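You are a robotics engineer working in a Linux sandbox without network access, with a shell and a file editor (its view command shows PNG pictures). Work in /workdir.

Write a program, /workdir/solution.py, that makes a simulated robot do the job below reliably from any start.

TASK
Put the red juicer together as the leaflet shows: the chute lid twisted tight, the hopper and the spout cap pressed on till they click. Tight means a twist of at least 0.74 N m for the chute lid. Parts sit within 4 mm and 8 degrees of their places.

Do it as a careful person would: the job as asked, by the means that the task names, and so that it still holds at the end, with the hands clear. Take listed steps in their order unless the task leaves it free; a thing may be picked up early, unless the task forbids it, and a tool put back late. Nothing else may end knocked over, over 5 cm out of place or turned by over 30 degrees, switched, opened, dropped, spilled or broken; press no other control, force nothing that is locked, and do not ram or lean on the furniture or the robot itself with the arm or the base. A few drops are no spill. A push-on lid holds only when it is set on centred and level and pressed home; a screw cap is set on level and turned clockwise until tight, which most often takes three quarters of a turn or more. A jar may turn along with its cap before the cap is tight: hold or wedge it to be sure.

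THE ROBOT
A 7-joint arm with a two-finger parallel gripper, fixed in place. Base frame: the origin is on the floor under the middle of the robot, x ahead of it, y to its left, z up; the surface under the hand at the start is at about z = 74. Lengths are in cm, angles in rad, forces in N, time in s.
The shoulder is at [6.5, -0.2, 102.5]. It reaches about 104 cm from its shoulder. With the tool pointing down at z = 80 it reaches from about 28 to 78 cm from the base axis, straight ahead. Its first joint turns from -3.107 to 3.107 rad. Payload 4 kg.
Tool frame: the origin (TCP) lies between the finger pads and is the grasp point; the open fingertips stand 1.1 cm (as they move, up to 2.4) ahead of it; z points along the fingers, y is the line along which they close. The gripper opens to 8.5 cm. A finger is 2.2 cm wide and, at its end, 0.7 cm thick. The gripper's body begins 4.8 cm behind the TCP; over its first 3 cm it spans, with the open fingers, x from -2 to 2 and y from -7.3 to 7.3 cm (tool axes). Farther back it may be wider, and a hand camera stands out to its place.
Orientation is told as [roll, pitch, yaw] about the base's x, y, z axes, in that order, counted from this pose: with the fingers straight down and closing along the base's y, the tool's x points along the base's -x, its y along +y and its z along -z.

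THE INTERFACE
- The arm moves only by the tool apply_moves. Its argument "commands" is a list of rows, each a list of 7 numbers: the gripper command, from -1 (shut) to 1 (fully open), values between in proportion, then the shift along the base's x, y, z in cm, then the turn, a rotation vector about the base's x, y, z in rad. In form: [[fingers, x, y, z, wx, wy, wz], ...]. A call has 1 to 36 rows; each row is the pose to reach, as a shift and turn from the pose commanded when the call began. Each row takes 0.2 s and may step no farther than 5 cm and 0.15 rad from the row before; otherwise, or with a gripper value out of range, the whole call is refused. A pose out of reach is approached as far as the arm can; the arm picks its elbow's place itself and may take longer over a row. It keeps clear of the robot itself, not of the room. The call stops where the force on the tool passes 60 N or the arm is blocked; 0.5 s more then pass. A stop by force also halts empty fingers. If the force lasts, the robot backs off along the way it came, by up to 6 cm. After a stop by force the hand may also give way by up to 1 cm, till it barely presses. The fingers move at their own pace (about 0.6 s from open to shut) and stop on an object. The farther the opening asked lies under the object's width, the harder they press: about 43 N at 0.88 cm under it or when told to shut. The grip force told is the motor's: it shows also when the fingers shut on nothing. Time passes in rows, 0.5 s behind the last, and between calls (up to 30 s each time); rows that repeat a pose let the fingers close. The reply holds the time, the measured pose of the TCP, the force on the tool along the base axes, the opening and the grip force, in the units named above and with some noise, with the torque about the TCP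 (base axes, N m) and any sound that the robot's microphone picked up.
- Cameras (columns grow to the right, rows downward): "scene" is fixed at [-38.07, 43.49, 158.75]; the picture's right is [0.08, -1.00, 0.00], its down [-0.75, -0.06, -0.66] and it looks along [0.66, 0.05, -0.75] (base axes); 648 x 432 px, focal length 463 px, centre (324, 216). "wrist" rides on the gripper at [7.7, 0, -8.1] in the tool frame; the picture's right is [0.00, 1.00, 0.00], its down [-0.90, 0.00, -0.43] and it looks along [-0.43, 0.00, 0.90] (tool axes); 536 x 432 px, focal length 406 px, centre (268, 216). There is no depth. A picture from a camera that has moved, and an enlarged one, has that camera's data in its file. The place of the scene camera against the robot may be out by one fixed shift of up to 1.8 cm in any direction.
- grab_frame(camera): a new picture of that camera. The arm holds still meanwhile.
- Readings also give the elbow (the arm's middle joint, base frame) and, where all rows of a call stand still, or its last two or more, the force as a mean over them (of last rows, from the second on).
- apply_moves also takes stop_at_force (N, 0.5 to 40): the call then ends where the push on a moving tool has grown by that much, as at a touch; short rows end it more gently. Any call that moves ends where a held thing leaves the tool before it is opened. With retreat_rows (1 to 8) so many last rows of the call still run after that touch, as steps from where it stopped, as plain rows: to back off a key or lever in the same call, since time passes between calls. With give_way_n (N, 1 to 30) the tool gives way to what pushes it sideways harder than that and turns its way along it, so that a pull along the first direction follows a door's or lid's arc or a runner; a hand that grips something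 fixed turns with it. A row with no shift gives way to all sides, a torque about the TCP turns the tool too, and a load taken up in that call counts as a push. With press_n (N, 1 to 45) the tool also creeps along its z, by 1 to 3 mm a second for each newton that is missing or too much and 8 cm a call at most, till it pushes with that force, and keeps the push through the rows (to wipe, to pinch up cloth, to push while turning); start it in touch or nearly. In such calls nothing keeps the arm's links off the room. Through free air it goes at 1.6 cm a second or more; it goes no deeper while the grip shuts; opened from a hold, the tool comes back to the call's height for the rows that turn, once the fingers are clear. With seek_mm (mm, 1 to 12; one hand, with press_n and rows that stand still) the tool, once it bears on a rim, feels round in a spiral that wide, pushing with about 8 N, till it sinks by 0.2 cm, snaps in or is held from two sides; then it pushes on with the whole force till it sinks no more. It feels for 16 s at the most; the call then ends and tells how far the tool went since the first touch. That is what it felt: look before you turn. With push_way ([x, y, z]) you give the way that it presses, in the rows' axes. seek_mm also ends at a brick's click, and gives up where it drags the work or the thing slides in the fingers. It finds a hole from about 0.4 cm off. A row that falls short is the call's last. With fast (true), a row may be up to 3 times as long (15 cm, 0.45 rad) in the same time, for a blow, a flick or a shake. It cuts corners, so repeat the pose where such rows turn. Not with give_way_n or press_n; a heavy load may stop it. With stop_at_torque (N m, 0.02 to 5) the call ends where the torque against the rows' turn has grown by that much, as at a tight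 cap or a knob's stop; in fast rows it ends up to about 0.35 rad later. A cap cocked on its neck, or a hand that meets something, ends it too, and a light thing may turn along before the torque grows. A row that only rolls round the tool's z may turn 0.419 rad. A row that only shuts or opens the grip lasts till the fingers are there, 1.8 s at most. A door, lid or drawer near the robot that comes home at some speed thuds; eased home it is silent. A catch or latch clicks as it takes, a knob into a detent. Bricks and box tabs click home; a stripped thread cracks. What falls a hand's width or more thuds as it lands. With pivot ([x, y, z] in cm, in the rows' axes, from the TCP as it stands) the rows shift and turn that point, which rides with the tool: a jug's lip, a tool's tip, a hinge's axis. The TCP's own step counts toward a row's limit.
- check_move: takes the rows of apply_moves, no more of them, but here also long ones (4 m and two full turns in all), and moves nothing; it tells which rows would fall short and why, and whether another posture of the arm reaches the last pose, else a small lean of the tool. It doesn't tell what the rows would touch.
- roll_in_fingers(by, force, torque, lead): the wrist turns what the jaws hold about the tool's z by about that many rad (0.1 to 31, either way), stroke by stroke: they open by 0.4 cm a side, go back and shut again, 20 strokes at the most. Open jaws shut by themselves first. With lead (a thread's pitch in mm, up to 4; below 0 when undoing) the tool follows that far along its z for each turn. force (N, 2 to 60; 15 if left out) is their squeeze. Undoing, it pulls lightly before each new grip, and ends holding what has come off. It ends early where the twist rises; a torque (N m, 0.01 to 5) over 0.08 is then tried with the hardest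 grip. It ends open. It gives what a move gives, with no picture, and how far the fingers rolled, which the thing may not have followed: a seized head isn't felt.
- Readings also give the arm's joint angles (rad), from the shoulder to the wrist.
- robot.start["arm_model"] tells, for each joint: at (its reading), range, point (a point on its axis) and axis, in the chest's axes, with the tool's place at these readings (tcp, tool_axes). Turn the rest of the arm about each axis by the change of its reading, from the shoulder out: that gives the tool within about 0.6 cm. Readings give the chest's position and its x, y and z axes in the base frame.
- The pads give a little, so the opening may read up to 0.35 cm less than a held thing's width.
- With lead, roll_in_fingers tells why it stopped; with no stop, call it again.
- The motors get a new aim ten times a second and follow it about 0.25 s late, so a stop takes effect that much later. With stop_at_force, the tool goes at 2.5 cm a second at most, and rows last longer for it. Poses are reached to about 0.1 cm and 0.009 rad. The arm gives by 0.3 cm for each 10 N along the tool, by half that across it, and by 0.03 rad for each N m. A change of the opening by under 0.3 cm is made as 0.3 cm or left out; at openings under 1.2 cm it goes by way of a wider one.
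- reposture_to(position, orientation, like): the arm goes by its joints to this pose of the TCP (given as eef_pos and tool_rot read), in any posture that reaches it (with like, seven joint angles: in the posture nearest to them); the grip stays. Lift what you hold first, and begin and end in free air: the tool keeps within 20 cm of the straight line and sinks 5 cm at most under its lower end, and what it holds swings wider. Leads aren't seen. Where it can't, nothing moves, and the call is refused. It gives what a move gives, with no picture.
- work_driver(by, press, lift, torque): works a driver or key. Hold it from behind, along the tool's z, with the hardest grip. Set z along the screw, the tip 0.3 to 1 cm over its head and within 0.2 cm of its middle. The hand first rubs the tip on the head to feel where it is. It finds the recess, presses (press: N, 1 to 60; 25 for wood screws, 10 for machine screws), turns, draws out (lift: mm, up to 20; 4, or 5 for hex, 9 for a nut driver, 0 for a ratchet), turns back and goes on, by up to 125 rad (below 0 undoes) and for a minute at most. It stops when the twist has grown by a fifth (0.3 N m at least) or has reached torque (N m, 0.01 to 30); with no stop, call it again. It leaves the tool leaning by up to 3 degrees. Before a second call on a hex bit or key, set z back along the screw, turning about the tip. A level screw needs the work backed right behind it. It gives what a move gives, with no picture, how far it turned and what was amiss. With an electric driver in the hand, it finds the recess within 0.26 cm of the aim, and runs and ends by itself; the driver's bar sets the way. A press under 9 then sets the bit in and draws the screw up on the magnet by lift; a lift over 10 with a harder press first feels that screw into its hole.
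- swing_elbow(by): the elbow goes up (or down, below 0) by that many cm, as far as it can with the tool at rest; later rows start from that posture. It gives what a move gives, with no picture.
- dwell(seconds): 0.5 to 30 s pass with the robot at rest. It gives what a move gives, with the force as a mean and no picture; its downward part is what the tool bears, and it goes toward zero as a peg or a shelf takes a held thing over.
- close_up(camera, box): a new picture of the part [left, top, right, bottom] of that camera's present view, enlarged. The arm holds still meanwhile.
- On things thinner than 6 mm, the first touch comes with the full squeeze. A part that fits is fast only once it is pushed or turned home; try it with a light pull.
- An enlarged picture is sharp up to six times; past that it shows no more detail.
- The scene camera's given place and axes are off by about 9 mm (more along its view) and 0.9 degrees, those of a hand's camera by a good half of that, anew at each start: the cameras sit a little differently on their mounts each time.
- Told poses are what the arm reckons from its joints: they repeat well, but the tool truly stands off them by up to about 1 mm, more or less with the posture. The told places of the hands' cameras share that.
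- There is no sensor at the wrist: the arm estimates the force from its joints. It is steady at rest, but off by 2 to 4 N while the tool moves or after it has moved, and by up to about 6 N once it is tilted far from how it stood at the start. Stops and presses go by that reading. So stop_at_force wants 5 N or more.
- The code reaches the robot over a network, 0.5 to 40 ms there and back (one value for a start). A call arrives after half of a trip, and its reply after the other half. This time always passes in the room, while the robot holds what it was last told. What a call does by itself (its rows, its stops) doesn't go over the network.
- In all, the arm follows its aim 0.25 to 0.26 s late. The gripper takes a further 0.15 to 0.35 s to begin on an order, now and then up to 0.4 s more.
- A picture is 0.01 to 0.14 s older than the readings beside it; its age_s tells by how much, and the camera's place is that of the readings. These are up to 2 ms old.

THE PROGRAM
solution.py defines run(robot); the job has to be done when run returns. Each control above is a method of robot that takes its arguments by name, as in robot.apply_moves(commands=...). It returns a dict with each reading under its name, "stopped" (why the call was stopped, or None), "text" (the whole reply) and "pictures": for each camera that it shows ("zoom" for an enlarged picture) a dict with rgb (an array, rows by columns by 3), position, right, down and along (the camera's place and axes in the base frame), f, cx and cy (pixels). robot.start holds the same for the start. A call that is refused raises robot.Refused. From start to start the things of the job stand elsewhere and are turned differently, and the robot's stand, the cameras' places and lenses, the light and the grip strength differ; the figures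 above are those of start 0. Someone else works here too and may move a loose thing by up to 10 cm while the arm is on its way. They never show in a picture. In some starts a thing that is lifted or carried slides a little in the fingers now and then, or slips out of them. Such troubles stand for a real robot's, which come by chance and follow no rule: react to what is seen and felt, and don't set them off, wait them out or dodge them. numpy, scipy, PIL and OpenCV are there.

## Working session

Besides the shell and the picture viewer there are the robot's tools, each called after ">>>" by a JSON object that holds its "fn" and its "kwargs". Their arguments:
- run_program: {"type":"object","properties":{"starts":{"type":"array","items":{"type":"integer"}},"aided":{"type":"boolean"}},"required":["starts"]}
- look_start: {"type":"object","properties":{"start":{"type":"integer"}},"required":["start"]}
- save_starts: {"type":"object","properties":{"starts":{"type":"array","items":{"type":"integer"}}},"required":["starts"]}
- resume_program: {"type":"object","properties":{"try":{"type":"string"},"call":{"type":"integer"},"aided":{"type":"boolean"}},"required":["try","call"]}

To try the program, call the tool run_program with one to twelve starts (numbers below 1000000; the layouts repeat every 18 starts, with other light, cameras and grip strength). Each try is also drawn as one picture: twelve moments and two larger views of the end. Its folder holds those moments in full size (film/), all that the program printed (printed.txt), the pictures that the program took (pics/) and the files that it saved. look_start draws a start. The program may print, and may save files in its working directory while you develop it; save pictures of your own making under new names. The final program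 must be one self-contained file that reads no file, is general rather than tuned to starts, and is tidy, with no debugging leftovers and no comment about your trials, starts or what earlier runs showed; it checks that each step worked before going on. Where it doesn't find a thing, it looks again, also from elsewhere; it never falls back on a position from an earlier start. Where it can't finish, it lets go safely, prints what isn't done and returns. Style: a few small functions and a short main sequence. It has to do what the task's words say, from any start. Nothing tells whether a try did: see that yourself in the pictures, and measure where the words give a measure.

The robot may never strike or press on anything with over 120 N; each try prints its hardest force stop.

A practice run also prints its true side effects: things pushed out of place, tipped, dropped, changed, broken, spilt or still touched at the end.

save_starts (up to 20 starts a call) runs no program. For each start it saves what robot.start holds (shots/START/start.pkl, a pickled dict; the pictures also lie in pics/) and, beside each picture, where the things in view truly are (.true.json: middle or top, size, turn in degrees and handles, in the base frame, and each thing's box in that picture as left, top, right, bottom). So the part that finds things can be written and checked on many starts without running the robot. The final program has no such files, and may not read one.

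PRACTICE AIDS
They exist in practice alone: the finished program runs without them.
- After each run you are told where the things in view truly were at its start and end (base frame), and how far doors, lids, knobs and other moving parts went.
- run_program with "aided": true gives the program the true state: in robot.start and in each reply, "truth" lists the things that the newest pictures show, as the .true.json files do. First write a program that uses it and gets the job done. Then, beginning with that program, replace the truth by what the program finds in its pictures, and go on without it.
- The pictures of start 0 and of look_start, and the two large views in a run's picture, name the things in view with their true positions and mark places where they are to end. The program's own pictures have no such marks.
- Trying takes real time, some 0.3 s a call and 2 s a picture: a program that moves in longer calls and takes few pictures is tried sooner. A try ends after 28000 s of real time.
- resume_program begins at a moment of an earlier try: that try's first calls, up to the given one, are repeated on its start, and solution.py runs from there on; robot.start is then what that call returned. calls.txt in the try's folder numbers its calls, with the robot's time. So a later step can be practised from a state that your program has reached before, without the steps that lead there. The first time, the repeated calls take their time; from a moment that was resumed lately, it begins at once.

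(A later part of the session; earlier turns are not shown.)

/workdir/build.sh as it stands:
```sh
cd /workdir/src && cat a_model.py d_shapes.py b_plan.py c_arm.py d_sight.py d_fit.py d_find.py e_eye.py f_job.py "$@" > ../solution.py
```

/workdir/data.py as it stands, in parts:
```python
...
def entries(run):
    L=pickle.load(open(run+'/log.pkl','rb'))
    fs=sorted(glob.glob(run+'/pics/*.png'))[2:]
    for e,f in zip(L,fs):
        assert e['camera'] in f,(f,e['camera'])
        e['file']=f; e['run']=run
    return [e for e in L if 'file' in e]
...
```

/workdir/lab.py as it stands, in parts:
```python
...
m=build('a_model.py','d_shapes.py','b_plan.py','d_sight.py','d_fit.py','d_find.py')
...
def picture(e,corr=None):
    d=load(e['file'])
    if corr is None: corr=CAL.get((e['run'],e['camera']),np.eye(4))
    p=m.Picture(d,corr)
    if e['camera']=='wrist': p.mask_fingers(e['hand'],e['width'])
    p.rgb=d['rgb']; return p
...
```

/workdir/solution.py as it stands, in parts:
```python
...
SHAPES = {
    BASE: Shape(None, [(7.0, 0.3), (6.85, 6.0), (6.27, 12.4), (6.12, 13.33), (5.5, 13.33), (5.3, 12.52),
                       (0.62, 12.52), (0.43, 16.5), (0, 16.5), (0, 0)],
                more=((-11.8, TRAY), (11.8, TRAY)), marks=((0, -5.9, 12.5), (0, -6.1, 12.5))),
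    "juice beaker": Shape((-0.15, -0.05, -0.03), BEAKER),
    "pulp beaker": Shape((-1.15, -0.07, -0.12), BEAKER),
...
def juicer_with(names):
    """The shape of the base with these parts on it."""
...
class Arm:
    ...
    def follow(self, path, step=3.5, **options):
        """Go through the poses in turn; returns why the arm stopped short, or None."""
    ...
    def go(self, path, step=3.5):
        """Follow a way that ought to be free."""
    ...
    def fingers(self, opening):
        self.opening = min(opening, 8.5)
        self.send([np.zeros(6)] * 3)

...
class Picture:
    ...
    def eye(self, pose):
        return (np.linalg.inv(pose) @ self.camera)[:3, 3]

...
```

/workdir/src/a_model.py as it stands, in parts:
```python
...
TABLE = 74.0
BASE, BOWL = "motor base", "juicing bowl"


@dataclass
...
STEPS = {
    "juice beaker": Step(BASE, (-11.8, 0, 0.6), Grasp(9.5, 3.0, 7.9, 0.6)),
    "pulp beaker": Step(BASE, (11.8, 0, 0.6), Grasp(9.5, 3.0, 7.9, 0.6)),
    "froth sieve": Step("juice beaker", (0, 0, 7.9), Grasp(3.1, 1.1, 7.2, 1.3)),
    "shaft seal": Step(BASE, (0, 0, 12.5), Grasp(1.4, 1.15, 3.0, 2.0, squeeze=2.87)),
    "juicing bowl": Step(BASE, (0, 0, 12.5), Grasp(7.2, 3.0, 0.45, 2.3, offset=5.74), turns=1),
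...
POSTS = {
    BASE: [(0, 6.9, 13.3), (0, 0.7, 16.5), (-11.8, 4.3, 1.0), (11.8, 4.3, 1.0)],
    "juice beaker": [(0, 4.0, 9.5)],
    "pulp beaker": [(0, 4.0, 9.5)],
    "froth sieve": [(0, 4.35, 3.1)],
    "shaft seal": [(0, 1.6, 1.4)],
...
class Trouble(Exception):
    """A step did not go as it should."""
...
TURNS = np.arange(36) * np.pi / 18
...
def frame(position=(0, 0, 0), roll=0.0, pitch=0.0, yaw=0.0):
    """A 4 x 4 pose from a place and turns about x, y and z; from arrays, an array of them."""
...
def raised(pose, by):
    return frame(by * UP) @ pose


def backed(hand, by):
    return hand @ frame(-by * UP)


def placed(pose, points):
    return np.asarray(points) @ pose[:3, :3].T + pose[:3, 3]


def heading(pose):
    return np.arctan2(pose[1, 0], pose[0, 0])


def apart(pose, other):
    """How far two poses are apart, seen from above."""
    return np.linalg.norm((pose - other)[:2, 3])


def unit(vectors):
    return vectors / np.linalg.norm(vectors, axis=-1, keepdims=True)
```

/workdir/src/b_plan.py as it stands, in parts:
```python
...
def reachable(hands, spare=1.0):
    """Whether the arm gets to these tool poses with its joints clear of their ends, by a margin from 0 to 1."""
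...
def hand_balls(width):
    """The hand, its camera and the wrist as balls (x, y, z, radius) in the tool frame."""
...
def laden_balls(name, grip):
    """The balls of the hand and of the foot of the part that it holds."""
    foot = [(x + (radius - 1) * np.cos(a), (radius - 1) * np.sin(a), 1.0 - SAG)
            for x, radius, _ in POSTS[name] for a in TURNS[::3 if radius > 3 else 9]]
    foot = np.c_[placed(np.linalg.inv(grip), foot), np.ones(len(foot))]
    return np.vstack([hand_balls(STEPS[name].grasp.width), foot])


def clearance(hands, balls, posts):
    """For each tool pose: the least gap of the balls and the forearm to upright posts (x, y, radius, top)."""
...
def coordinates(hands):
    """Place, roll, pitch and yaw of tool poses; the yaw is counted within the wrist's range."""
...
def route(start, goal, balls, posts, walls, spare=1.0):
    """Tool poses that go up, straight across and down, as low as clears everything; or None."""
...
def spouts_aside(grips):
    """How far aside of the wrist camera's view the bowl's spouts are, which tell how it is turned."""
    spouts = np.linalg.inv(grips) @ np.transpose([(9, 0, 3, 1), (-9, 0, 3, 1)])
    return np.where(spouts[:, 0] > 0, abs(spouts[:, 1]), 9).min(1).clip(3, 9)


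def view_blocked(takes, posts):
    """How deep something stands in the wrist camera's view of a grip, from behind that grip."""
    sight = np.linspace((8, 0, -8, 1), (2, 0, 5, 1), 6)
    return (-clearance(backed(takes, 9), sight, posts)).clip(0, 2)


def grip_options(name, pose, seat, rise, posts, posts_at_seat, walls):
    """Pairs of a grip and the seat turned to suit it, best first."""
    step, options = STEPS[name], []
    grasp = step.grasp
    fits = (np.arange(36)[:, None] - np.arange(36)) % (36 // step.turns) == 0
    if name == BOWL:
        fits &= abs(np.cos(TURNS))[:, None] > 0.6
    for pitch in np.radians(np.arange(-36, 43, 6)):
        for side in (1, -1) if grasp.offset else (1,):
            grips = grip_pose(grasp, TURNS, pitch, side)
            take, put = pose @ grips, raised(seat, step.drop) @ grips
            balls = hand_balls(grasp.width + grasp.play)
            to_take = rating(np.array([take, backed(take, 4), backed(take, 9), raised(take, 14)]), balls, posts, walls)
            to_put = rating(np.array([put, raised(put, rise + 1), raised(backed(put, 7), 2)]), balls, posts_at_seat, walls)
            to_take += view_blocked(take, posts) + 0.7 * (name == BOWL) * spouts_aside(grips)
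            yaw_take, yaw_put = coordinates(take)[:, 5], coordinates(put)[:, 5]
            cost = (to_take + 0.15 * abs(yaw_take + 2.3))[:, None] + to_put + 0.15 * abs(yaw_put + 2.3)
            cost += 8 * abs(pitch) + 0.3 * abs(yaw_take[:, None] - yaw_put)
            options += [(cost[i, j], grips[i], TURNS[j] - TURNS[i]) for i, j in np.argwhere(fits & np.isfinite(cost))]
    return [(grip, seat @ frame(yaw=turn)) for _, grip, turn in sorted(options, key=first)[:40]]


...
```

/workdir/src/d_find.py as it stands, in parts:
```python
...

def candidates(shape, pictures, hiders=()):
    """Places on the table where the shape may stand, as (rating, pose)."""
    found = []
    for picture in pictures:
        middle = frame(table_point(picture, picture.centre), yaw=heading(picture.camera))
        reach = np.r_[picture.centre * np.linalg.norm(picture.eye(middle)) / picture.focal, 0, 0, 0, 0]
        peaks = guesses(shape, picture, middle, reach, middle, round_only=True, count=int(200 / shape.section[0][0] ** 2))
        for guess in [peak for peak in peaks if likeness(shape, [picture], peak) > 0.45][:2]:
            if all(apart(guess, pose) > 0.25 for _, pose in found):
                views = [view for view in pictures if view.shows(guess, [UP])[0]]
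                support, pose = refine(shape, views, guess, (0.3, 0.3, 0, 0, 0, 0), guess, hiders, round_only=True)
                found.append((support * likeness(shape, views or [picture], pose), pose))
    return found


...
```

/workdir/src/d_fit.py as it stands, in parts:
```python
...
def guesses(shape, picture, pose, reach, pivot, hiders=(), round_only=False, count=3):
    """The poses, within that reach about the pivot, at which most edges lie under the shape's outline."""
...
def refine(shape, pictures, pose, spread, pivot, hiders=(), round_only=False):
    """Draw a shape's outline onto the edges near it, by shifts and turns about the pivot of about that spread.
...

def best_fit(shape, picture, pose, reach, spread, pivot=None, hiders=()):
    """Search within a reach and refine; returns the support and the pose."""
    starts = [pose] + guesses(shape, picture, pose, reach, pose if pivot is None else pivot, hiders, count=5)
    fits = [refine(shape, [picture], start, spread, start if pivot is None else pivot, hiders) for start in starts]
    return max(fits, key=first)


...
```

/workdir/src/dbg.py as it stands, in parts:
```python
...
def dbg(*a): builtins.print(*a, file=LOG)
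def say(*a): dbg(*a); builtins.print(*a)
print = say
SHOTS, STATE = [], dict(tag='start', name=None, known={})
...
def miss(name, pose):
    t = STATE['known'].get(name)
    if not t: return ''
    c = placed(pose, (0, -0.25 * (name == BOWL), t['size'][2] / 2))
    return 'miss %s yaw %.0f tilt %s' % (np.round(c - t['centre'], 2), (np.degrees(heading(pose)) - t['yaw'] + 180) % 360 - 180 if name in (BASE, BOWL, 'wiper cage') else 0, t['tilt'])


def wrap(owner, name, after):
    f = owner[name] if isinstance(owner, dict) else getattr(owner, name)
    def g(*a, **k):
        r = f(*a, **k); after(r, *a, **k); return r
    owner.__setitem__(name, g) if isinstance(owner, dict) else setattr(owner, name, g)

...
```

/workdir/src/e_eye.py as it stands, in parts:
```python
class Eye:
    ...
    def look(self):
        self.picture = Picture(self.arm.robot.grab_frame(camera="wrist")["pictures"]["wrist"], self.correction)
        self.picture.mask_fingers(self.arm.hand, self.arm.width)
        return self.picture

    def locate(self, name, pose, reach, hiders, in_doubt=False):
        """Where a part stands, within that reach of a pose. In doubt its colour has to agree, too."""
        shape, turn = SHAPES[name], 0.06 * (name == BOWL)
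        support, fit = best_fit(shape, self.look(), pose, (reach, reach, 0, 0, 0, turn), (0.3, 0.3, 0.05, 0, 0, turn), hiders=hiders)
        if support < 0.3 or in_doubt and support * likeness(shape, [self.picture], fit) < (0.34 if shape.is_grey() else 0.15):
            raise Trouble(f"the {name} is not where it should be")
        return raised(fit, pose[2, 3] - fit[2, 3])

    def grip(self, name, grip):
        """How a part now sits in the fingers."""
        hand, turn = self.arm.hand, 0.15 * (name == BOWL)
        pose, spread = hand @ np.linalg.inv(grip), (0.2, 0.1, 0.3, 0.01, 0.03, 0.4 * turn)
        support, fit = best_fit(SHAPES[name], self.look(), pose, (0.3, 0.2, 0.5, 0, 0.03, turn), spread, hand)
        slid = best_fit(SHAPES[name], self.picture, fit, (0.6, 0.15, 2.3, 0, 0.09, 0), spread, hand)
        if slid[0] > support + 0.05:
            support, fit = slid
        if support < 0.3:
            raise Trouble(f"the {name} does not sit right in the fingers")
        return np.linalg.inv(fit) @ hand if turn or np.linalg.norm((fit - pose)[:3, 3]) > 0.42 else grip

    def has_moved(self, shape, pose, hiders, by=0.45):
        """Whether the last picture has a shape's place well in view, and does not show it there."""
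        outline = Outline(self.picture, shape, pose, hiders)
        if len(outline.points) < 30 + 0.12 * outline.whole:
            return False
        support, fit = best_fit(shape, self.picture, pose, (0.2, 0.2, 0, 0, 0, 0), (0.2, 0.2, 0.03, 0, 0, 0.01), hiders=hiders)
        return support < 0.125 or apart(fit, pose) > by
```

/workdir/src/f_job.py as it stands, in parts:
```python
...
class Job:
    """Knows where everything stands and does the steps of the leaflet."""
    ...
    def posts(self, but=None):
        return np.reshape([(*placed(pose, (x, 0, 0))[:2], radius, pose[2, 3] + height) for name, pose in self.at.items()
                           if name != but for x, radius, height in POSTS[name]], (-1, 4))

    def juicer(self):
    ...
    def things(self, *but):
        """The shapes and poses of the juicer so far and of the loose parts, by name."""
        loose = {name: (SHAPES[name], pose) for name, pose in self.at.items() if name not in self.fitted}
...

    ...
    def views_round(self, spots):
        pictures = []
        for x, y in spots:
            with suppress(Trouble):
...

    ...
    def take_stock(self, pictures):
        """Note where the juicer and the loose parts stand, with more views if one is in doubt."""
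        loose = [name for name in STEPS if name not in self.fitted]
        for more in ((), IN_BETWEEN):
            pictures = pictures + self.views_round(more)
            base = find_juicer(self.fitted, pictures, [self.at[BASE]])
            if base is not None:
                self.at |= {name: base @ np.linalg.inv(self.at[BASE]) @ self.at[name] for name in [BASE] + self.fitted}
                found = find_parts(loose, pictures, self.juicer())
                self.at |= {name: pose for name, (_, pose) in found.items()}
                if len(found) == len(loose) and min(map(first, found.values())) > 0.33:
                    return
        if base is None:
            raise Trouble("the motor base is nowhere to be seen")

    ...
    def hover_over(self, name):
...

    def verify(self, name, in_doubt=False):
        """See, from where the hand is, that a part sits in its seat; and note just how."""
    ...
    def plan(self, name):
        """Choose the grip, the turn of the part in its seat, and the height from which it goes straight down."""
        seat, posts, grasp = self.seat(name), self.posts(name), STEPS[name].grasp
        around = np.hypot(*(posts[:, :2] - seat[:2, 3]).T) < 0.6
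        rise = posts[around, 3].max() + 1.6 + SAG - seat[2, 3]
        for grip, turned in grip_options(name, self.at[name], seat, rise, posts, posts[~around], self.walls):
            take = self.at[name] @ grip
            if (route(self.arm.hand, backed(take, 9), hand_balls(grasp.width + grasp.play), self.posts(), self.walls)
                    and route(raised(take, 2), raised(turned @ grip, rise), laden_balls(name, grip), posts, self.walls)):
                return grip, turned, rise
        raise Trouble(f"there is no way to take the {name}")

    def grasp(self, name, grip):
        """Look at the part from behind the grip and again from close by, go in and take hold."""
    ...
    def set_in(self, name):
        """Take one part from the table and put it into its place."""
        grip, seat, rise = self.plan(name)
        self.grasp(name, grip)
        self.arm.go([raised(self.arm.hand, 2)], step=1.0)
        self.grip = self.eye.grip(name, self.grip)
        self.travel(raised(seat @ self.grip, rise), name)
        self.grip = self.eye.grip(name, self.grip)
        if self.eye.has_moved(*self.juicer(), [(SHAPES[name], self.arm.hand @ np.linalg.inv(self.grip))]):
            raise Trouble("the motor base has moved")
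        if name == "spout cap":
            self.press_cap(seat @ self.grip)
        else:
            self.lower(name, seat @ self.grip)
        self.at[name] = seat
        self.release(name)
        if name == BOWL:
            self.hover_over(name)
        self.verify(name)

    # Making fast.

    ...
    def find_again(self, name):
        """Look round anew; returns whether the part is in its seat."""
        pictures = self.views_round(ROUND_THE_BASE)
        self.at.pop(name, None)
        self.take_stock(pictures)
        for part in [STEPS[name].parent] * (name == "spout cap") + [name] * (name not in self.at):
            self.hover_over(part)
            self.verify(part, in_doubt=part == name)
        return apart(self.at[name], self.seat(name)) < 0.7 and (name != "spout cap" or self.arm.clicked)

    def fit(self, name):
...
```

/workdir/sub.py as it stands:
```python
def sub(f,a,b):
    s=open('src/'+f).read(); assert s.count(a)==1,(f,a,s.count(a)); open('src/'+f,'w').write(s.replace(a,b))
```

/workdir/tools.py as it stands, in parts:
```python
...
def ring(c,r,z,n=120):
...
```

View /workdir/pics/lying.png

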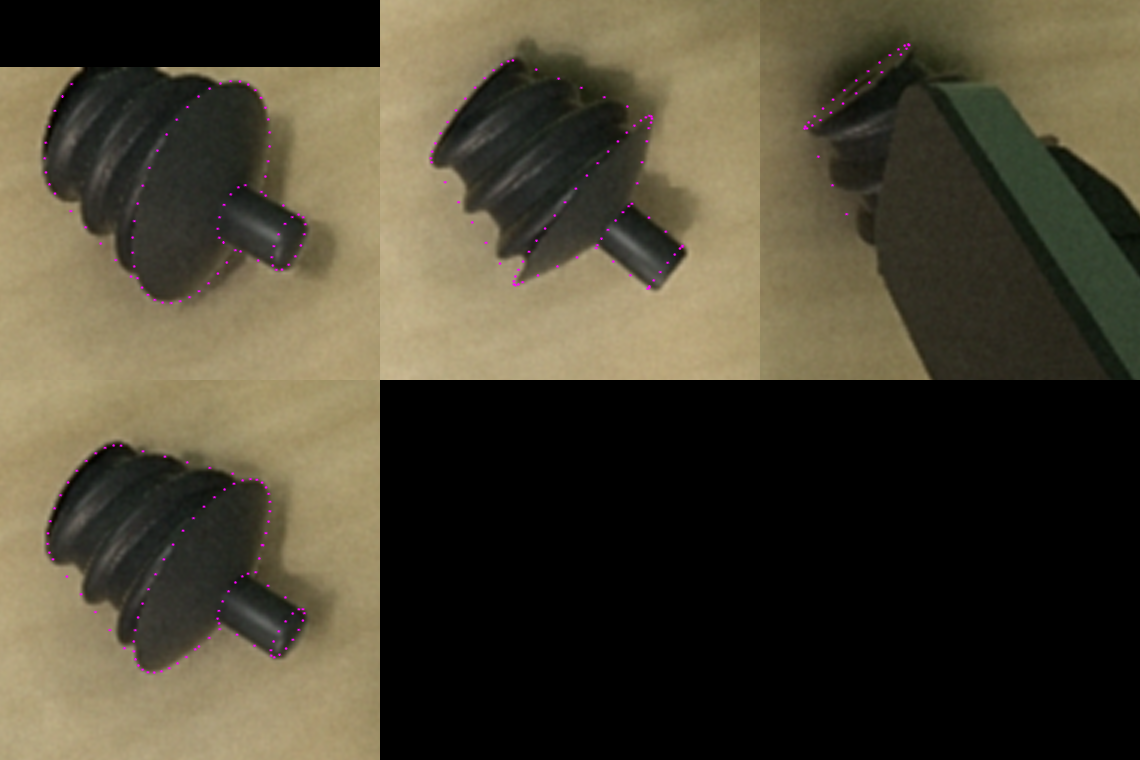

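```bash
cd /workdir && python - <<'E'
from sub import sub
sub('d_find.py','''def candidates(shape, pictures, hiders=()):
    """Places on the table where the shape may stand, as (rating, pose)."""''','''def candidates(shape, pictures, hiders=(), stance=np.eye(4)):
    """Places on the table where the shape may be, upright or in that stance, as (rating, pose)."""''')
sub('d_find.py',"peaks = guesses(shape, picture, middle, reach, middle, round_only=True, count=int(200 / shape.section[0][0] ** 2))",
 "count = int(200 / shape.section[0][0] ** 2)\n        peaks = guesses(shape, picture, middle @ stance, reach, middle, round_only=True, count=count)")
sub('d_find.py',"refine(shape, views, guess, (0.3, 0.3, 0, 0, 0, 0), guess, hiders, round_only=True)","refine(shape, views, guess, (0.3, 0.3, 0, 0, 0, 0.1), frame(guess[:3, 3]), hiders, round_only=True)")
s=open('src/d_find.py').read()
s+='''

def find_toppled(name, pictures, others):
    """The pose of a slim part that lies on its side, resting on its foot's rim and its widest ring."""
    shape = SHAPES[name]
    (foot, low), (widest, high) = shape.section[0], max(shape.section)
    tipped = frame(pitch=np.arctan2(high - low, widest - foot))
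    stances = frame(yaw=TURNS) @ raised(tipped, -placed(tipped, (foot, 0, low))[2])
    finds = [find for stance in stances if name in SLIM for find in candidates(shape, pictures, others, stance)]
    rating, pose = max(finds, key=first, default=(0, None))
    if rating < 0.24:
        raise Trouble(f"the {name} is nowhere to be seen")
    return pose
'''
open('src/d_find.py','w').write(s)
sub('a_model.py','''BASE, BOWL = "motor base", "juicing bowl"
''','''BASE, BOWL = "motor base", "juicing bowl"
SLIM = ("juice beaker", "pulp beaker", "screw auger", "food pusher")  # these can be taken up from lying on their side
''')
sub('a_model.py','''def apart(pose, other):''','''def is_toppled(pose):
    return pose[2, 2] < 0.9


def apart(pose, other):''')
sub('b_plan.py',"to_take += view_blocked(take, posts) + 0.7 * (name == BOWL) * spouts_aside(grips)",
 "to_take += view_blocked(take, posts) + 20 * abs(take[:, 2, 1]) + 0.7 * (name == BOWL) * spouts_aside(grips)")
sub('e_eye.py','''        shape, turn = SHAPES[name], 0.06 * (name == BOWL)
        support, fit = best_fit(shape, self.look(), pose, (reach, reach, 0, 0, 0, turn), (0.3, 0.3, 0.05, 0, 0, turn), hiders=hiders)
''','''        shape, turn = SHAPES[name], 0.06 * (name == BOWL or is_toppled(pose))
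        support, fit = best_fit(shape, self.look(), pose, (reach, reach, 0, 0, 0, turn), (0.3, 0.3, 0.05, 0, 0, turn), hiders)
''')
sub('d_fit.py','''def best_fit(shape, picture, pose, reach, spread, pivot=None, hiders=()):
    """Search within a reach and refine; returns the support and the pose."""
    starts = [pose] + guesses(shape, picture, pose, reach, pose if pivot is None else pivot, hiders, count=5)
    fits = [refine(shape, [picture], start, spread, start if pivot is None else pivot, hiders) for start in starts]
    return max(fits, key=first)
''','''def best_fit(shape, picture, pose, reach, spread, hiders=(), pivot=None):
    """Search within a reach and refine, about a pivot or the upright; returns the support and the pose."""
    pivot = frame(pose[:3, 3]) if pivot is None else pivot
    starts = [pose] + guesses(shape, picture, pose, reach, pivot, hiders, count=5)
    return max((refine(shape, [picture], start, spread, pivot, hiders) for start in starts), key=first)
''')
sub('e_eye.py',"(0.3, 0.2, 0.5, 0, 0.03, turn), spread, hand)","(0.3, 0.2, 0.5, 0, 0.03, turn), spread, pivot=hand)")
sub('e_eye.py',"(0.6, 0.15, 2.3, 0, 0.09, 0), spread, hand)","(0.6, 0.15, 2.3, 0, 0.09, 0), spread, pivot=hand)")
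sub('e_eye.py',"(0.2, 0.2, 0.03, 0, 0, 0.01), hiders=hiders)","(0.2, 0.2, 0.03, 0, 0, 0.01), hiders)")
sub('f_job.py','''        return np.reshape([(*placed(pose, (x, 0, 0))[:2], radius, pose[2, 3] + height) for name, pose in self.at.items()
                           if name != but for x, radius, height in POSTS[name]], (-1, 4))
''','''        """What is in the way of the hand or of that part; for a toppled one, which has to swing up, the table too."""
        posts = [(*placed(pose, (x, 0, 0))[:2], radius, pose[2, 3] + height)
                 for name, pose in self.at.items() if name != but for x, radius, height in POSTS[name]]
        if but and is_toppled(self.at[but]):
            posts.append((0, 0, 999, TABLE))
        return np.reshape(posts, (-1, 4))
''')
sub('f_job.py','''        for grip, turned in grip_options(name, self.at[name], seat, rise, posts, posts[~around], self.walls):
            take = self.at[name] @ grip
            if (route(self.arm.hand, backed(take, 9), hand_balls(grasp.width + grasp.play), self.posts(), self.walls)
                    and route(raised(take, 2), raised(turned @ grip, rise), laden_balls(name, grip), posts, self.walls)):
''','''        options = grip_options(name, self.at[name], seat, rise, posts, posts[~around], self.walls)
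        for spare, (grip, turned) in product((1.0, 0.3), options):
            take, put = self.at[name] @ grip, turned @ grip
            if (route(self.arm.hand, backed(take, 9), hand_balls(grasp.width + grasp.play), self.posts(), self.walls, spare)
                    and route(raised(take, 2), raised(put, rise), laden_balls(name, grip), posts, self.walls, spare)):
''')
sub('f_job.py','''        """Note where the juicer and the loose parts stand, with more views if one is in doubt."""''','''        """Note where the juicer and the loose parts stand; if one is in doubt, more views are added to the pictures."""''')
sub('f_job.py',"            pictures = pictures + self.views_round(more)\n","            pictures += self.views_round(more)\n")
sub('f_job.py','''        for part in [STEPS[name].parent] * (name == "spout cap") + [name] * (name not in self.at):
            self.hover_over(part)
            self.verify(part, in_doubt=part == name)
        return apart(self.at[name], self.seat(name)) < 0.7 and (name != "spout cap" or self.arm.clicked)
''','''        if name == "spout cap":
            self.hover_over(BOWL)
            self.verify(BOWL)
        if name not in self.at:
            self.hover_over(name)
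            with suppress(Trouble):
                self.verify(name, in_doubt=True)
                return name != "spout cap" or self.arm.clicked
            self.at[name] = find_toppled(name, pictures, self.things().values())
        return False
''')
E
cat > src/tip.py <<'E'

_step2 = Job.fit
def _tip(self, name):
    if name in SLIM:
        STATE['name'] = name; arm = self.arm
        try:
            grip, seat, rise = self.plan(name)
            self.grasp(name, grip); arm.go([raised(arm.hand, 2.5)], step=1.0)
            rng = np.random.default_rng(int(self.at[name][0, 3] * 1000) % 100000); best = []
            for yaw in rng.permutation(np.arange(-1.5, 1.6, 0.25)):
                for sign in (1, -1):
                    goal = frame(arm.hand[:3, 3]) @ frame(yaw=yaw) @ frame(-arm.hand[:3, 3]) @ arm.hand @ frame(pitch=sign * 0.8)
                    part = goal @ np.linalg.inv(grip)
                    P = self.posts(name); d = unit(part[:3, 2] * [1, 1, 0])
                    room = min((np.hypot(*(P[:, :2] - (part[:3, 3] + s * d)[:2]).T) - P[:, 2]).min() for s in (0, 5, 11))
                    if reachable(goal) and goal[2, 2] < -0.6 and clearance(goal, laden_balls(name, grip), P) > 0.7 and clearance(goal, hand_balls(8), self.walls) > 2:
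                        best.append((min(room, 6), goal))
            if best:
                arm.go([max(best, key=first)[1]], step=1.0)
                arm.follow([raised(arm.hand, -4)], step=0.3, stop_at_force=5.5)
            else:
                arm.follow([raised(arm.hand, -3)], step=0.3, stop_at_force=5.5)
            say('   TIPPED', name, len(best))
        except Trouble as t:
            say('   tip failed', t)
        arm.held = 0.0; arm.fingers(8.5); arm.go([backed(arm.hand, 6), raised(backed(arm.hand, 6), 5)])
    _step2(self, name)
Job.fit = _tip
wrap(globals(), 'find_toppled', lambda r, n, *a: dbg('   toppled', n, miss(n, r)))
E
sh build.sh dbg.py tip.py; python -c "import ast;ast.parse(open('solution.py').read())"
export OMP_NUM_THREADS=1 OPENBLAS_NUM_THREADS=1; cat > t21.py <<'E'
from lab import *
E=entries('runs/024_start38')
es=[e for e in E if e['name']=='screw auger' and 'views_round' in e['tag']]
P=[picture(e,e['correction']) for e in es]; at=es[0]['at']; fitted=es[0]['fitted']; name='screw auger'
t0=time.time()
others=[(m.juicer_with(fitted),at[m.BASE])]+[(m.SHAPES[n],q) for n,q in at.items() if n not in fitted+[m.BASE,name]]
pose=m.find_toppled(name,P,others); print(m.placed(pose,(0,0,4.4)),time.time()-t0)
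posts=np.array([(*m.placed(p,(x,0,0))[:2],r,p[2,3]+h) for n,p in at.items() if n!=name for x,r,h in m.POSTS[n]]+[(0,0,999,74)])
seat=at[m.BASE]@m.frame(m.STEPS[name].place); co=np.hypot(*(posts[:,:2]-seat[:2,3]).T)<0.6; rise=posts[co,3].max()+3.1-seat[2,3]
walls=np.array([(*m.placed(at[m.BASE],[50,y,0])[:2],3,200) for y in range(-15,50,3)])
for yaw in np.arange(12)*np.pi/6:
    c=m.placed(pose,(0,0,4.4)); q=m.frame(c,yaw=yaw)@m.frame(-c)@pose
    ops=m.grip_options(name,q,seat,rise,posts,posts[~co],walls)
    ok=[k for k,(g,st) in enumerate(ops[:8]) if m.route(m.raised(q@g,2),m.raised(st@g,rise),m.laden_balls(name,g),posts,walls,.3)]
    print(np.degrees(m.heading(q)).round(),len(ops),ok[:1],ops and (m.coordinates(q@ops[0][0])[3:].round(2),m.coordinates(ops[0][1]@ops[0][0])[3:].round(2)))
E
python t21.py
```

```text
[71.6443558  30.0649929  77.43676135] 152.70743131637573
-101.0 40 [0] (array([ 0.  ,  1.19, -1.77]), array([ 0.  , -0.1 , -1.87]))
-71.0 40 [0] (array([-0.2 , -0.55, -4.24]), array([ 0.  ,  0.73, -3.97]))
-41.0 0 [] []
-11.0 0 [] []
19.0 0 [] []
49.0 0 [] []
79.0 0 [] []
109.0 40 [0] (array([ 0.6 , -0.54, -1.74]), array([ 0.  ,  0.63, -1.7 ]))
139.0 40 [0] (array([ 0.  ,  0.98, -3.86]), array([ 0.  , -0.31, -3.79]))
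169.0 40 [0] (array([ 0.  ,  0.88, -3.34]), array([ 0.  , -0.42, -3.27]))
-161.0 40 [0] (array([ 0.49,  0.8 , -2.35]), array([ 0.  , -0.42, -3.27]))
-131.0 40 [0] (array([-0.  ,  0.67, -2.29]), array([ 0.  , -0.63, -3.44]))
```

```bash
cd /workdir && python - <<'E'
from sub import sub
sub('b_plan.py',"to_take += view_blocked(take, posts) + 20 * abs(take[:, 2, 1]) + 0.7","to_take += view_blocked(take, posts) + awkwardness(take) + 0.7")
sub('b_plan.py','''def grip_options(''','''def awkwardness(takes):
    """A cost for jaws that do not close level, and for a hand that lies flat."""
    return 20 * abs(takes[:, 2, 1]) + 30 * (takes[:, 2, 2] + 0.72).clip(0)


def grip_options(''')
E
sh build.sh dbg.py tip.py; python -c "import ast;ast.parse(open('solution.py').read())"
```

```text
(no output)
```

>>> {"fn": "run_program", "kwargs": {"starts": [70,73,76,79], "aided": true}}

```text
start 70: the program ran to its end; ended at 153 s after 80 calls; force stops 0; side effects: none; picture: runs/026_start70/film.png
truly, at the start (base frame, cm): motor base middle [28.1, 47.8, 82.2], turned -44.0 degrees; juice beaker middle [27.3, 78.2, 78.8], turned 129.0 degrees; pulp beaker middle [50.3, 52.8, 78.8], turned 69.0 degrees; froth sieve middle [30.9, 65.7, 75.5], turned 114.0 degrees; shaft seal middle [71.3, 45.8, 74.7], turned -112.0 degrees; juicing bowl middle [5.1, 79.7, 77.6], turned 42.0 degrees; wiper cage middle [6.6, 61.1, 76.5], turned -43.0 degrees; cone strainer middle [16.1, 68.8, 76.8], turned -36.0 degrees; screw auger middle [59.3, 41.8, 78.4], turned -147.0 degrees; food pusher middle [48.7, 14.3, 79.6], turned 98.0 degrees; spout cap middle [18.5, 39.5, 75.0], turned -178.0 degrees; chute lid middle [57.9, 24.8, 79.6], turned 43.0 degrees; feed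 hopper middle [40.0, 24.0, 76.2], turned 133.0 degrees
truly, at the end (base frame, cm): motor base middle [28.1, 47.8, 82.2], turned -44.0 degrees; juice beaker middle [19.5, 56.2, 79.4], turned 44.0 degrees; pulp beaker middle [49.5, 61.0, 78.8], turned 69.0 degrees; froth sieve middle [30.9, 65.7, 75.5], turned 114.0 degrees; shaft seal middle [71.3, 45.8, 74.7], turned -112.0 degrees; juicing bowl middle [5.1, 79.7, 77.6], turned 42.0 degrees; wiper cage middle [6.6, 61.1, 76.5], turned -43.0 degrees; cone strainer middle [16.1, 68.8, 76.8], turned -36.0 degrees; screw auger middle [59.3, 41.8, 78.4], turned -147.0 degrees; food pusher middle [48.7, 14.3, 79.6], turned 98.0 degrees; spout cap middle [18.5, 39.5, 75.0], turned -178.0 degrees; chute lid middle [57.9, 24.8, 79.6], turned 43.0 degrees; feed hopper middle [40.0, 24.0, 76.2], turned 133.0 degrees; red juicer leaflet middle [42.6, 89.9, 87.3], turned -47.0 degrees
truly, parts that move: green tray right inner wall turns from 90 (shut) to 0 (open) degrees: -0 at the start, -0 to -0 on the way, -0 at the end; green tray right wall top turns from 90 (shut) to 0 (open) degrees: -0 at the start, -0 to -0 on the way, -0 at the end; green tray right outer wall turns from 90 (shut) to 0 (open) degrees: 0 at the start, 0 to 0 on the way, 0 at the end
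   TIPPED juice beaker 0
   tip failed the arm has stopped in row 8: the arm was blocked (upper arm on something outside); the commanded pose is now the measured one
Stopped: the arm has stopped in row 2: the arm was blocked (upper arm on something outside); the commanded pose is now the measured one. Not done: pulp beaker, froth sieve, shaft seal, juicing bowl, spout cap, wiper cage, cone strainer, screw auger, chute lid, feed hopper, food pusher.

start 73: the program ran to its end; ended at 658 s after 227 calls; force stops 0; side effects: none; picture: runs/026_start73/film.png
truly, at the start (base frame, cm): motor base middle [26.4, 46.9, 82.2], turned -46.0 degrees; juice beaker middle [29.3, 65.8, 78.8], turned 81.0 degrees; pulp beaker middle [43.7, 59.2, 78.8], turned 58.0 degrees; froth sieve middle [48.9, 37.0, 75.5], turned -53.0 degrees; shaft seal middle [48.5, 10.8, 74.7], turned -133.0 degrees; juicing bowl middle [0.0, 75.2, 77.6], turned 46.0 degrees; wiper cage middle [4.0, 58.1, 76.5], turned 38.0 degrees; cone strainer middle [16.4, 71.8, 76.8], turned -16.0 degrees; screw auger middle [59.4, 45.7, 78.4], turned 117.0 degrees; food pusher middle [44.8, 16.0, 79.6], turned -129.0 degrees; spout cap middle [8.5, 50.0, 75.0], turned 54.0 degrees; chute lid middle [55.1, 23.5, 79.6], turned 43.0 degrees; feed hopper middle [40.4, 27.5, 76.2], turned 42.0 degrees
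truly, at the end (base frame, cm): motor base middle [26.4, 46.9, 82.2], turned -46.0 degrees; juice beaker middle [29.8, 64.2, 77.8], turned -164.0 degrees; pulp beaker middle [43.7, 59.2, 78.8], turned 58.0 degrees; froth sieve middle [48.9, 37.0, 75.5], turned -53.0 degrees; shaft seal middle [48.5, 10.8, 74.7], turned -133.0 degrees; juicing bowl middle [0.0, 75.2, 77.6], turned 46.0 degrees; wiper cage middle [4.0, 58.1, 76.5], turned 38.0 degrees; cone strainer middle [16.4, 71.8, 76.8], turned -16.0 degrees; screw auger middle [59.4, 45.7, 78.4], turned 117.0 degrees; food pusher middle [44.8, 16.0, 79.6], turned -129.0 degrees; spout cap middle [8.5, 50.0, 75.0], turned 54.0 degrees; chute lid middle [55.1, 23.5, 79.6], turned 43.0 degrees; feed hopper middle [40.4, 27.5, 76.2], turned 42.0 degrees
truly, parts that move: green tray right inner wall turns from 90 (shut) to 0 (open) degrees: -0 at the start, -0 to -0 on the way, -0 at the end; green tray right wall top turns from 90 (shut) to 0 (open) degrees: -0 at the start, -0 to -0 on the way, -0 at the end; green tray right outer wall turns from 90 (shut) to 0 (open) degrees: 0 at the start, 0 to 0 on the way, 0 at the end
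   TIPPED juice beaker 8
Trying again: the juice beaker is not where it should be.
Trying again: there is no way to take the juice beaker.
Trying again: there is no way to take the juice beaker.
Trying again: there is no way to take the juice beaker.
Trying again: there is no way to take the juice beaker.
Stopped: the juice beaker could not be fitted. Not done: juice beaker, pulp beaker, froth sieve, shaft seal, juicing bowl, spout cap, wiper cage, cone strainer, screw auger, chute lid, feed hopper, food pusher.

start 76: the program ran to its end; ended at 671 s after 234 calls; force stops 0; side effects: none; picture: runs/026_start76/film.png
truly, at the start (base frame, cm): motor base middle [40.5, 33.6, 82.2], turned -44.0 degrees; juice beaker middle [43.8, 53.1, 78.8], turned 20.0 degrees; pulp beaker middle [55.9, 45.0, 78.8], turned -93.0 degrees; froth sieve middle [65.9, 36.7, 75.5], turned 25.0 degrees; shaft seal middle [62.6, -2.7, 74.7], turned -132.0 degrees; juicing bowl middle [18.4, 65.3, 77.6], turned 43.0 degrees; wiper cage middle [19.4, 47.1, 76.5], turned -46.0 degrees; cone strainer middle [32.8, 61.1, 76.8], turned -43.0 degrees; screw auger middle [75.9, 27.6, 78.4], turned 75.0 degrees; food pusher middle [81.7, 18.3, 79.6], turned -108.0 degrees; spout cap middle [39.0, 20.6, 75.0], turned -147.0 degrees; chute lid middle [70.9, 9.7, 79.6], turned 42.0 degrees; feed hopper middle [57.7, 16.5, 76.2], turned -58.0 degrees
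truly, at the end (base frame, cm): motor base middle [40.5, 33.6, 82.2], turned -44.0 degrees; juice beaker middle [41.5, 52.7, 77.8], turned 114.0 degrees; pulp beaker middle [55.9, 45.0, 78.8], turned -93.0 degrees; froth sieve middle [65.9, 36.7, 75.5], turned 25.0 degrees; shaft seal middle [62.6, -2.7, 74.7], turned -132.0 degrees; juicing bowl middle [18.4, 65.3, 77.6], turned 43.0 degrees; wiper cage middle [19.4, 47.1, 76.5], turned -46.0 degrees; cone strainer middle [32.8, 61.1, 76.8], turned -43.0 degrees; screw auger middle [75.9, 27.6, 78.4], turned 75.0 degrees; food pusher middle [81.7, 18.3, 79.6], turned -108.0 degrees; spout cap middle [39.0, 20.6, 75.0], turned -147.0 degrees; chute lid middle [70.9, 9.7, 79.6], turned 42.0 degrees; feed hopper middle [57.7, 16.5, 76.2], turned -58.0 degrees
truly, parts that move: green tray right inner wall turns from 90 (shut) to 0 (open) degrees: -0 at the start, -0 to -0 on the way, -0 at the end; green tray right wall top turns from 90 (shut) to 0 (open) degrees: -0 at the start, -0 to -0 on the way, -0 at the end; green tray right outer wall turns from 90 (shut) to 0 (open) degrees: 0 at the start, 0 to 0 on the way, 0 at the end
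   TIPPED juice beaker 7
Trying again: the juice beaker is not where it should be.
Trying again: there is no way to take the juice beaker.
Trying again: there is no way to take the juice beaker.
Trying again: there is no way to take the juice beaker.
Trying again: there is no way to take the juice beaker.
Stopped: the juice beaker could not be fitted. Not done: juice beaker, pulp beaker, froth sieve, shaft seal, juicing bowl, spout cap, wiper cage, cone strainer, screw auger, chute lid, feed hopper, food pusher.

start 79: the program ran to its end; ended at 854 s after 313 calls; force stops 0; side effects: none; picture: runs/026_start79/film.png
truly, at the start (base frame, cm): motor base middle [22.9, 37.7, 82.2], turned -45.0 degrees; juice beaker middle [55.8, 47.0, 78.8], turned -42.0 degrees; pulp beaker middle [38.7, 41.8, 78.8], turned -72.0 degrees; froth sieve middle [42.5, 55.4, 75.5], turned -126.0 degrees; shaft seal middle [44.2, 11.0, 74.7], turned -98.0 degrees; juicing bowl middle [-0.2, 67.9, 77.6], turned 46.0 degrees; wiper cage middle [6.2, 53.9, 76.5], turned -45.0 degrees; cone strainer middle [17.7, 65.2, 76.8], turned 170.0 degrees; screw auger middle [49.1, 29.6, 78.4], turned 106.0 degrees; food pusher middle [68.1, 26.3, 79.6], turned 113.0 degrees; spout cap middle [27.6, 50.7, 75.0], turned 44.0 degrees; chute lid middle [56.8, 15.2, 79.6], turned 40.0 degrees; feed hopper middle [39.4, 20.1, 76.2], turned 34.0 degrees
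truly, at the end (base frame, cm): motor base middle [22.9, 37.7, 82.2], turned -45.0 degrees; juice beaker middle [14.6, 46.0, 79.4], turned -68.0 degrees; pulp beaker middle [37.6, 43.4, 77.8], turned -153.0 degrees; froth sieve middle [42.5, 55.4, 75.5], turned -126.0 degrees; shaft seal middle [44.2, 11.0, 74.7], turned -98.0 degrees; juicing bowl middle [-0.2, 67.9, 77.6], turned 46.0 degrees; wiper cage middle [6.2, 53.9, 76.5], turned -45.0 degrees; cone strainer middle [17.7, 65.2, 76.8], turned 170.0 degrees; screw auger middle [49.1, 29.6, 78.4], turned 106.0 degrees; food pusher middle [68.1, 26.3, 79.6], turned 113.0 degrees; spout cap middle [27.6, 50.7, 75.0], turned 44.0 degrees; chute lid middle [56.8, 15.2, 79.6], turned 40.0 degrees; feed hopper middle [39.4, 20.1, 76.2], turned 34.0 degrees
truly, parts that move: green tray right inner wall turns from 90 (shut) to 0 (open) degrees: -0 at the start, -0 to -0 on the way, -0 at the end; green tray right wall top turns from 90 (shut) to 0 (open) degrees: -0 at the start, -0 to -0 on the way, -0 at the end; green tray right front ear turns from 90 (shut) to 0 (open) degrees: -0 at the start, -0 to -0 on the way, -0 at the end
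   TIPPED juice beaker 10
Trying again: the juice beaker is not where it should be.
   TIPPED pulp beaker 13
Trying again: the pulp beaker is not where it should be.
Trying again: there is no way to take the pulp beaker.
Trying again: there is no way to take the pulp beaker.
Trying again: there is no way to take the pulp beaker.
Trying again: there is no way to take the pulp beaker.
Stopped: the pulp beaker could not be fitted. Not done: pulp beaker, froth sieve, shaft seal, juicing bowl, spout cap, wiper cage, cone strainer, screw auger, chute lid, feed hopper, food pusher.
```

```bash
cd /workdir && sed -n '/===== juice beaker/,$p' runs/026_start70/log.txt | sed -E 's/"stopped in row ([0-9]+): the force.*/STOP\1/; s/ apply//; s/ T \[[^]]*\]//' | cut -c1-210 | grep -v picture | tail -32; grep -h "toppled" runs/026*/log.txt
```

```text
   fit juice beaker 0.83 miss [ 0.11  0.11 -0.03] yaw 0 tilt 0
   fit juice beaker 0.82 miss [ 0.11  0.11 -0.02] yaw 0 tilt 0
 #59 19 [20.28, 55.63, 86.24] [0.002, 0.525, 2.545] F [-0.1, -3.2, 1.0] w 7.75 39.2 q 1.8 1.1 0.8 1.0 -0.2 1.4 -1.9 
 #60 swing 10 [20.26, 55.68, 86.3] [0.002, 0.525, 2.547] F [0.7, -3.3, 0.1] w 7.75 39.7 q 1.7 1.0 0.4 1.0 0.1 1.4 -2.1 ['out of reach, approached as far as the arm can: row 1']
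   fit juice beaker 0.87 miss [ 0.07 -0.05  0.08] yaw 0 tilt 0
   fit juice beaker 0.87 miss [ 0.07 -0.05  0.08] yaw 0 tilt 0
   fit motor base 0.59 miss [ 0.08 -0.03  0.15] yaw 0 tilt 0
 #62 8 5.5 [20.21, 55.62, 83.32] [0.002, 0.525, 2.547] F [0.5, -3.9, 2.2] w 7.75 39.7 q 1.7 1.1 0.4 1.0 0.1 1.4 -2.1 
 #63 12 5.5 [20.23, 55.67, 82.8] [0.002, 0.525, 2.547] F [0.2, -3.1, 3.2] w 7.75 39.1 q 1.7 1.1 0.4 1.0 0.1 1.4 -2.1 [STOP9
   lowered juice beaker [0.01 0.01 0.04]
 #64 3 [20.24, 55.67, 82.79] [0.002, 0.525, 2.547] F [0.1, -3.1, 2.9] w 8.52 0.0 q 1.7 1.1 0.4 1.0 0.1 1.4 -2.1 ['mean force: [0.14, -3.04, 2.99]']
 #65 8 [17.33, 57.69, 92.31] [0.002, 0.525, 2.547] F [0.8, -2.3, 1.5] w 8.52 0.0 q 1.7 1.0 0.4 0.8 0.1 1.7 -2.1 
   fit juice beaker 0.81 miss [ 0.05 -0.07 -0.  ] yaw 0 tilt 0
   fit motor base 0.54 miss [ 0.09 -0.07  0.05] yaw -0 tilt 0
 #67 22 [50.35, 52.1, 90.89] [-0.003, 0.101, -1.382] F [-0.5, 0.9, 0.8] w 8.52 0.1 q 0.7 1.0 -0.4 0.7 0.3 1.4 0.8 
 #68 1 [50.38, 52.05, 90.85] [0.003, 0.105, -1.393] F [-2.0, 0.7, -0.1] w 8.52 0.0 q 0.7 1.0 -0.4 0.7 0.3 1.4 0.8 
 #69 1 [50.53, 52.1, 90.8] [0.004, 0.105, -1.384] F [-1.8, 0.2, 0.4] w 8.52 0.0 q 0.7 1.0 -0.4 0.7 0.3 1.4 0.8 
 #70 1 [50.39, 52.17, 90.84] [-0.01, 0.103, -1.384] F [-1.2, 0.2, 0.6] w 8.52 0.1 q 0.7 1.0 -0.4 0.7 0.3 1.4 0.8 
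   fit pulp beaker 0.81 miss [-0.01  0.06 -0.08] yaw 0 tilt 0
   fit screw auger 0.65 miss [-0.05  0.08  0.01] yaw 0 tilt 0
 #72 3 [50.34, 52.58, 85.66] [0.004, 0.104, -1.383] F [-0.5, -0.1, 1.1] w 8.52 0.0 q 0.7 1.1 -0.4 0.8 0.3 1.3 0.8 
   fit pulp beaker 0.83 miss [-0.02  0.06 -0.02] yaw 0 tilt 0
 #74 8 8 [50.28, 53.03, 81.86] [0.004, 0.105, -1.391] F [-3.1, 1.1, 2.2] w 8.52 0.0 q 0.7 1.1 -0.4 0.8 0.3 1.2 0.8 
 #75 3 [50.27, 53.03, 81.91] [0.002, 0.105, -1.391] F [-2.8, 1.1, 2.0] w 7.85 39.4 q 0.7 1.1 -0.4 0.8 0.3 1.2 0.8 ['mean force: [-2.85, 1.0, 2.09]']
 #76 3 [50.35, 53.02, 84.38] [0.002, 0.105, -1.391] F [-1.0, 0.6, -0.3] w 7.85 39.4 q 0.7 1.1 -0.4 0.8 0.3 1.3 0.8 
 #77 8 [49.89, 53.43, 84.74] [0.035, 0.84, -1.355] F [-2.1, 2.4, -4.1] w 7.85 39.7 q 0.1 1.2 -0.9 1.4 0.1 0.5 1.2 ['the upper arm leant on something, up to 58 N', 'hardest press of base, trunk or arm so far: 52
   tip failed the arm has stopped in row 8: the arm was blocked (upper arm on something outside); the commanded pose is now the measured one
 #78 3 [49.81, 53.79, 85.27] [0.061, 0.857, -1.319] F [-2.4, 3.3, 0.9] w 8.52 0.4 q 0.1 1.2 -0.9 1.4 0.1 0.5 1.3 ['mean force: [2.24, -0.33, -7.56]', 'the upper arm leant on something, up to 50 N', 'hardest pre
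 #79 3 [49.87, 53.82, 85.35] [0.061, 0.857, -1.319] F [-3.1, 2.8, -0.3] w 8.52 0.1 q 0.1 1.2 -0.9 1.4 0.1 0.5 1.3 ['mean force: [-2.68, 2.96, -0.05]', 'the upper arm leant on something, up to 14 N', 'hardest pr
 #80 4 [48.29, 53.71, 85.74] [0.035, 0.861, -1.309] F [-0.3, 3.0, 1.6] w 8.52 0.1 q 0.1 1.1 -0.9 1.4 -0.0 0.5 1.4 ['the upper arm leant on something, up to 56 N', 'hardest press of base, trunk or arm so far: 52
Stopped: the arm has stopped in row 2: the arm was blocked (upper arm on something outside); the commanded pose is now the measured one. Not done: pulp beaker, froth sieve, shaft seal, juicing bowl, spout cap, 
END t 153.1 cpu 91
   toppled juice beaker miss [-0.12 -0.05 -0.02] yaw 0 tilt 88
   toppled juice beaker miss [-0.11 -0.05 -0.02] yaw 0 tilt 88
   toppled juice beaker miss [-0.15 -0.06 -0.02] yaw 0 tilt 88
   toppled juice beaker miss [-0.1  -0.05 -0.02] yaw 0 tilt 88
   toppled juice beaker miss [-0.02  0.07 -0.02] yaw 0 tilt 88
   toppled juice beaker miss [-0.04  0.09 -0.02] yaw 0 tilt 88
   toppled juice beaker miss [-0.05  0.05 -0.02] yaw 0 tilt 88
   toppled juice beaker miss [-0.01  0.07 -0.02] yaw 0 tilt 88
   toppled juice beaker miss [ 0.01  0.02 -0.02] yaw 0 tilt 88
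   toppled pulp beaker miss [ 0.01  0.01 -0.02] yaw 0 tilt 88
   toppled pulp beaker miss [ 0.02  0.01 -0.02] yaw 0 tilt 88
   toppled pulp beaker miss [ 0.05 -0.04 -0.02] yaw 0 tilt 88
   toppled pulp beaker miss [ 0.04 -0.02 -0.02] yaw 0 tilt 88
```

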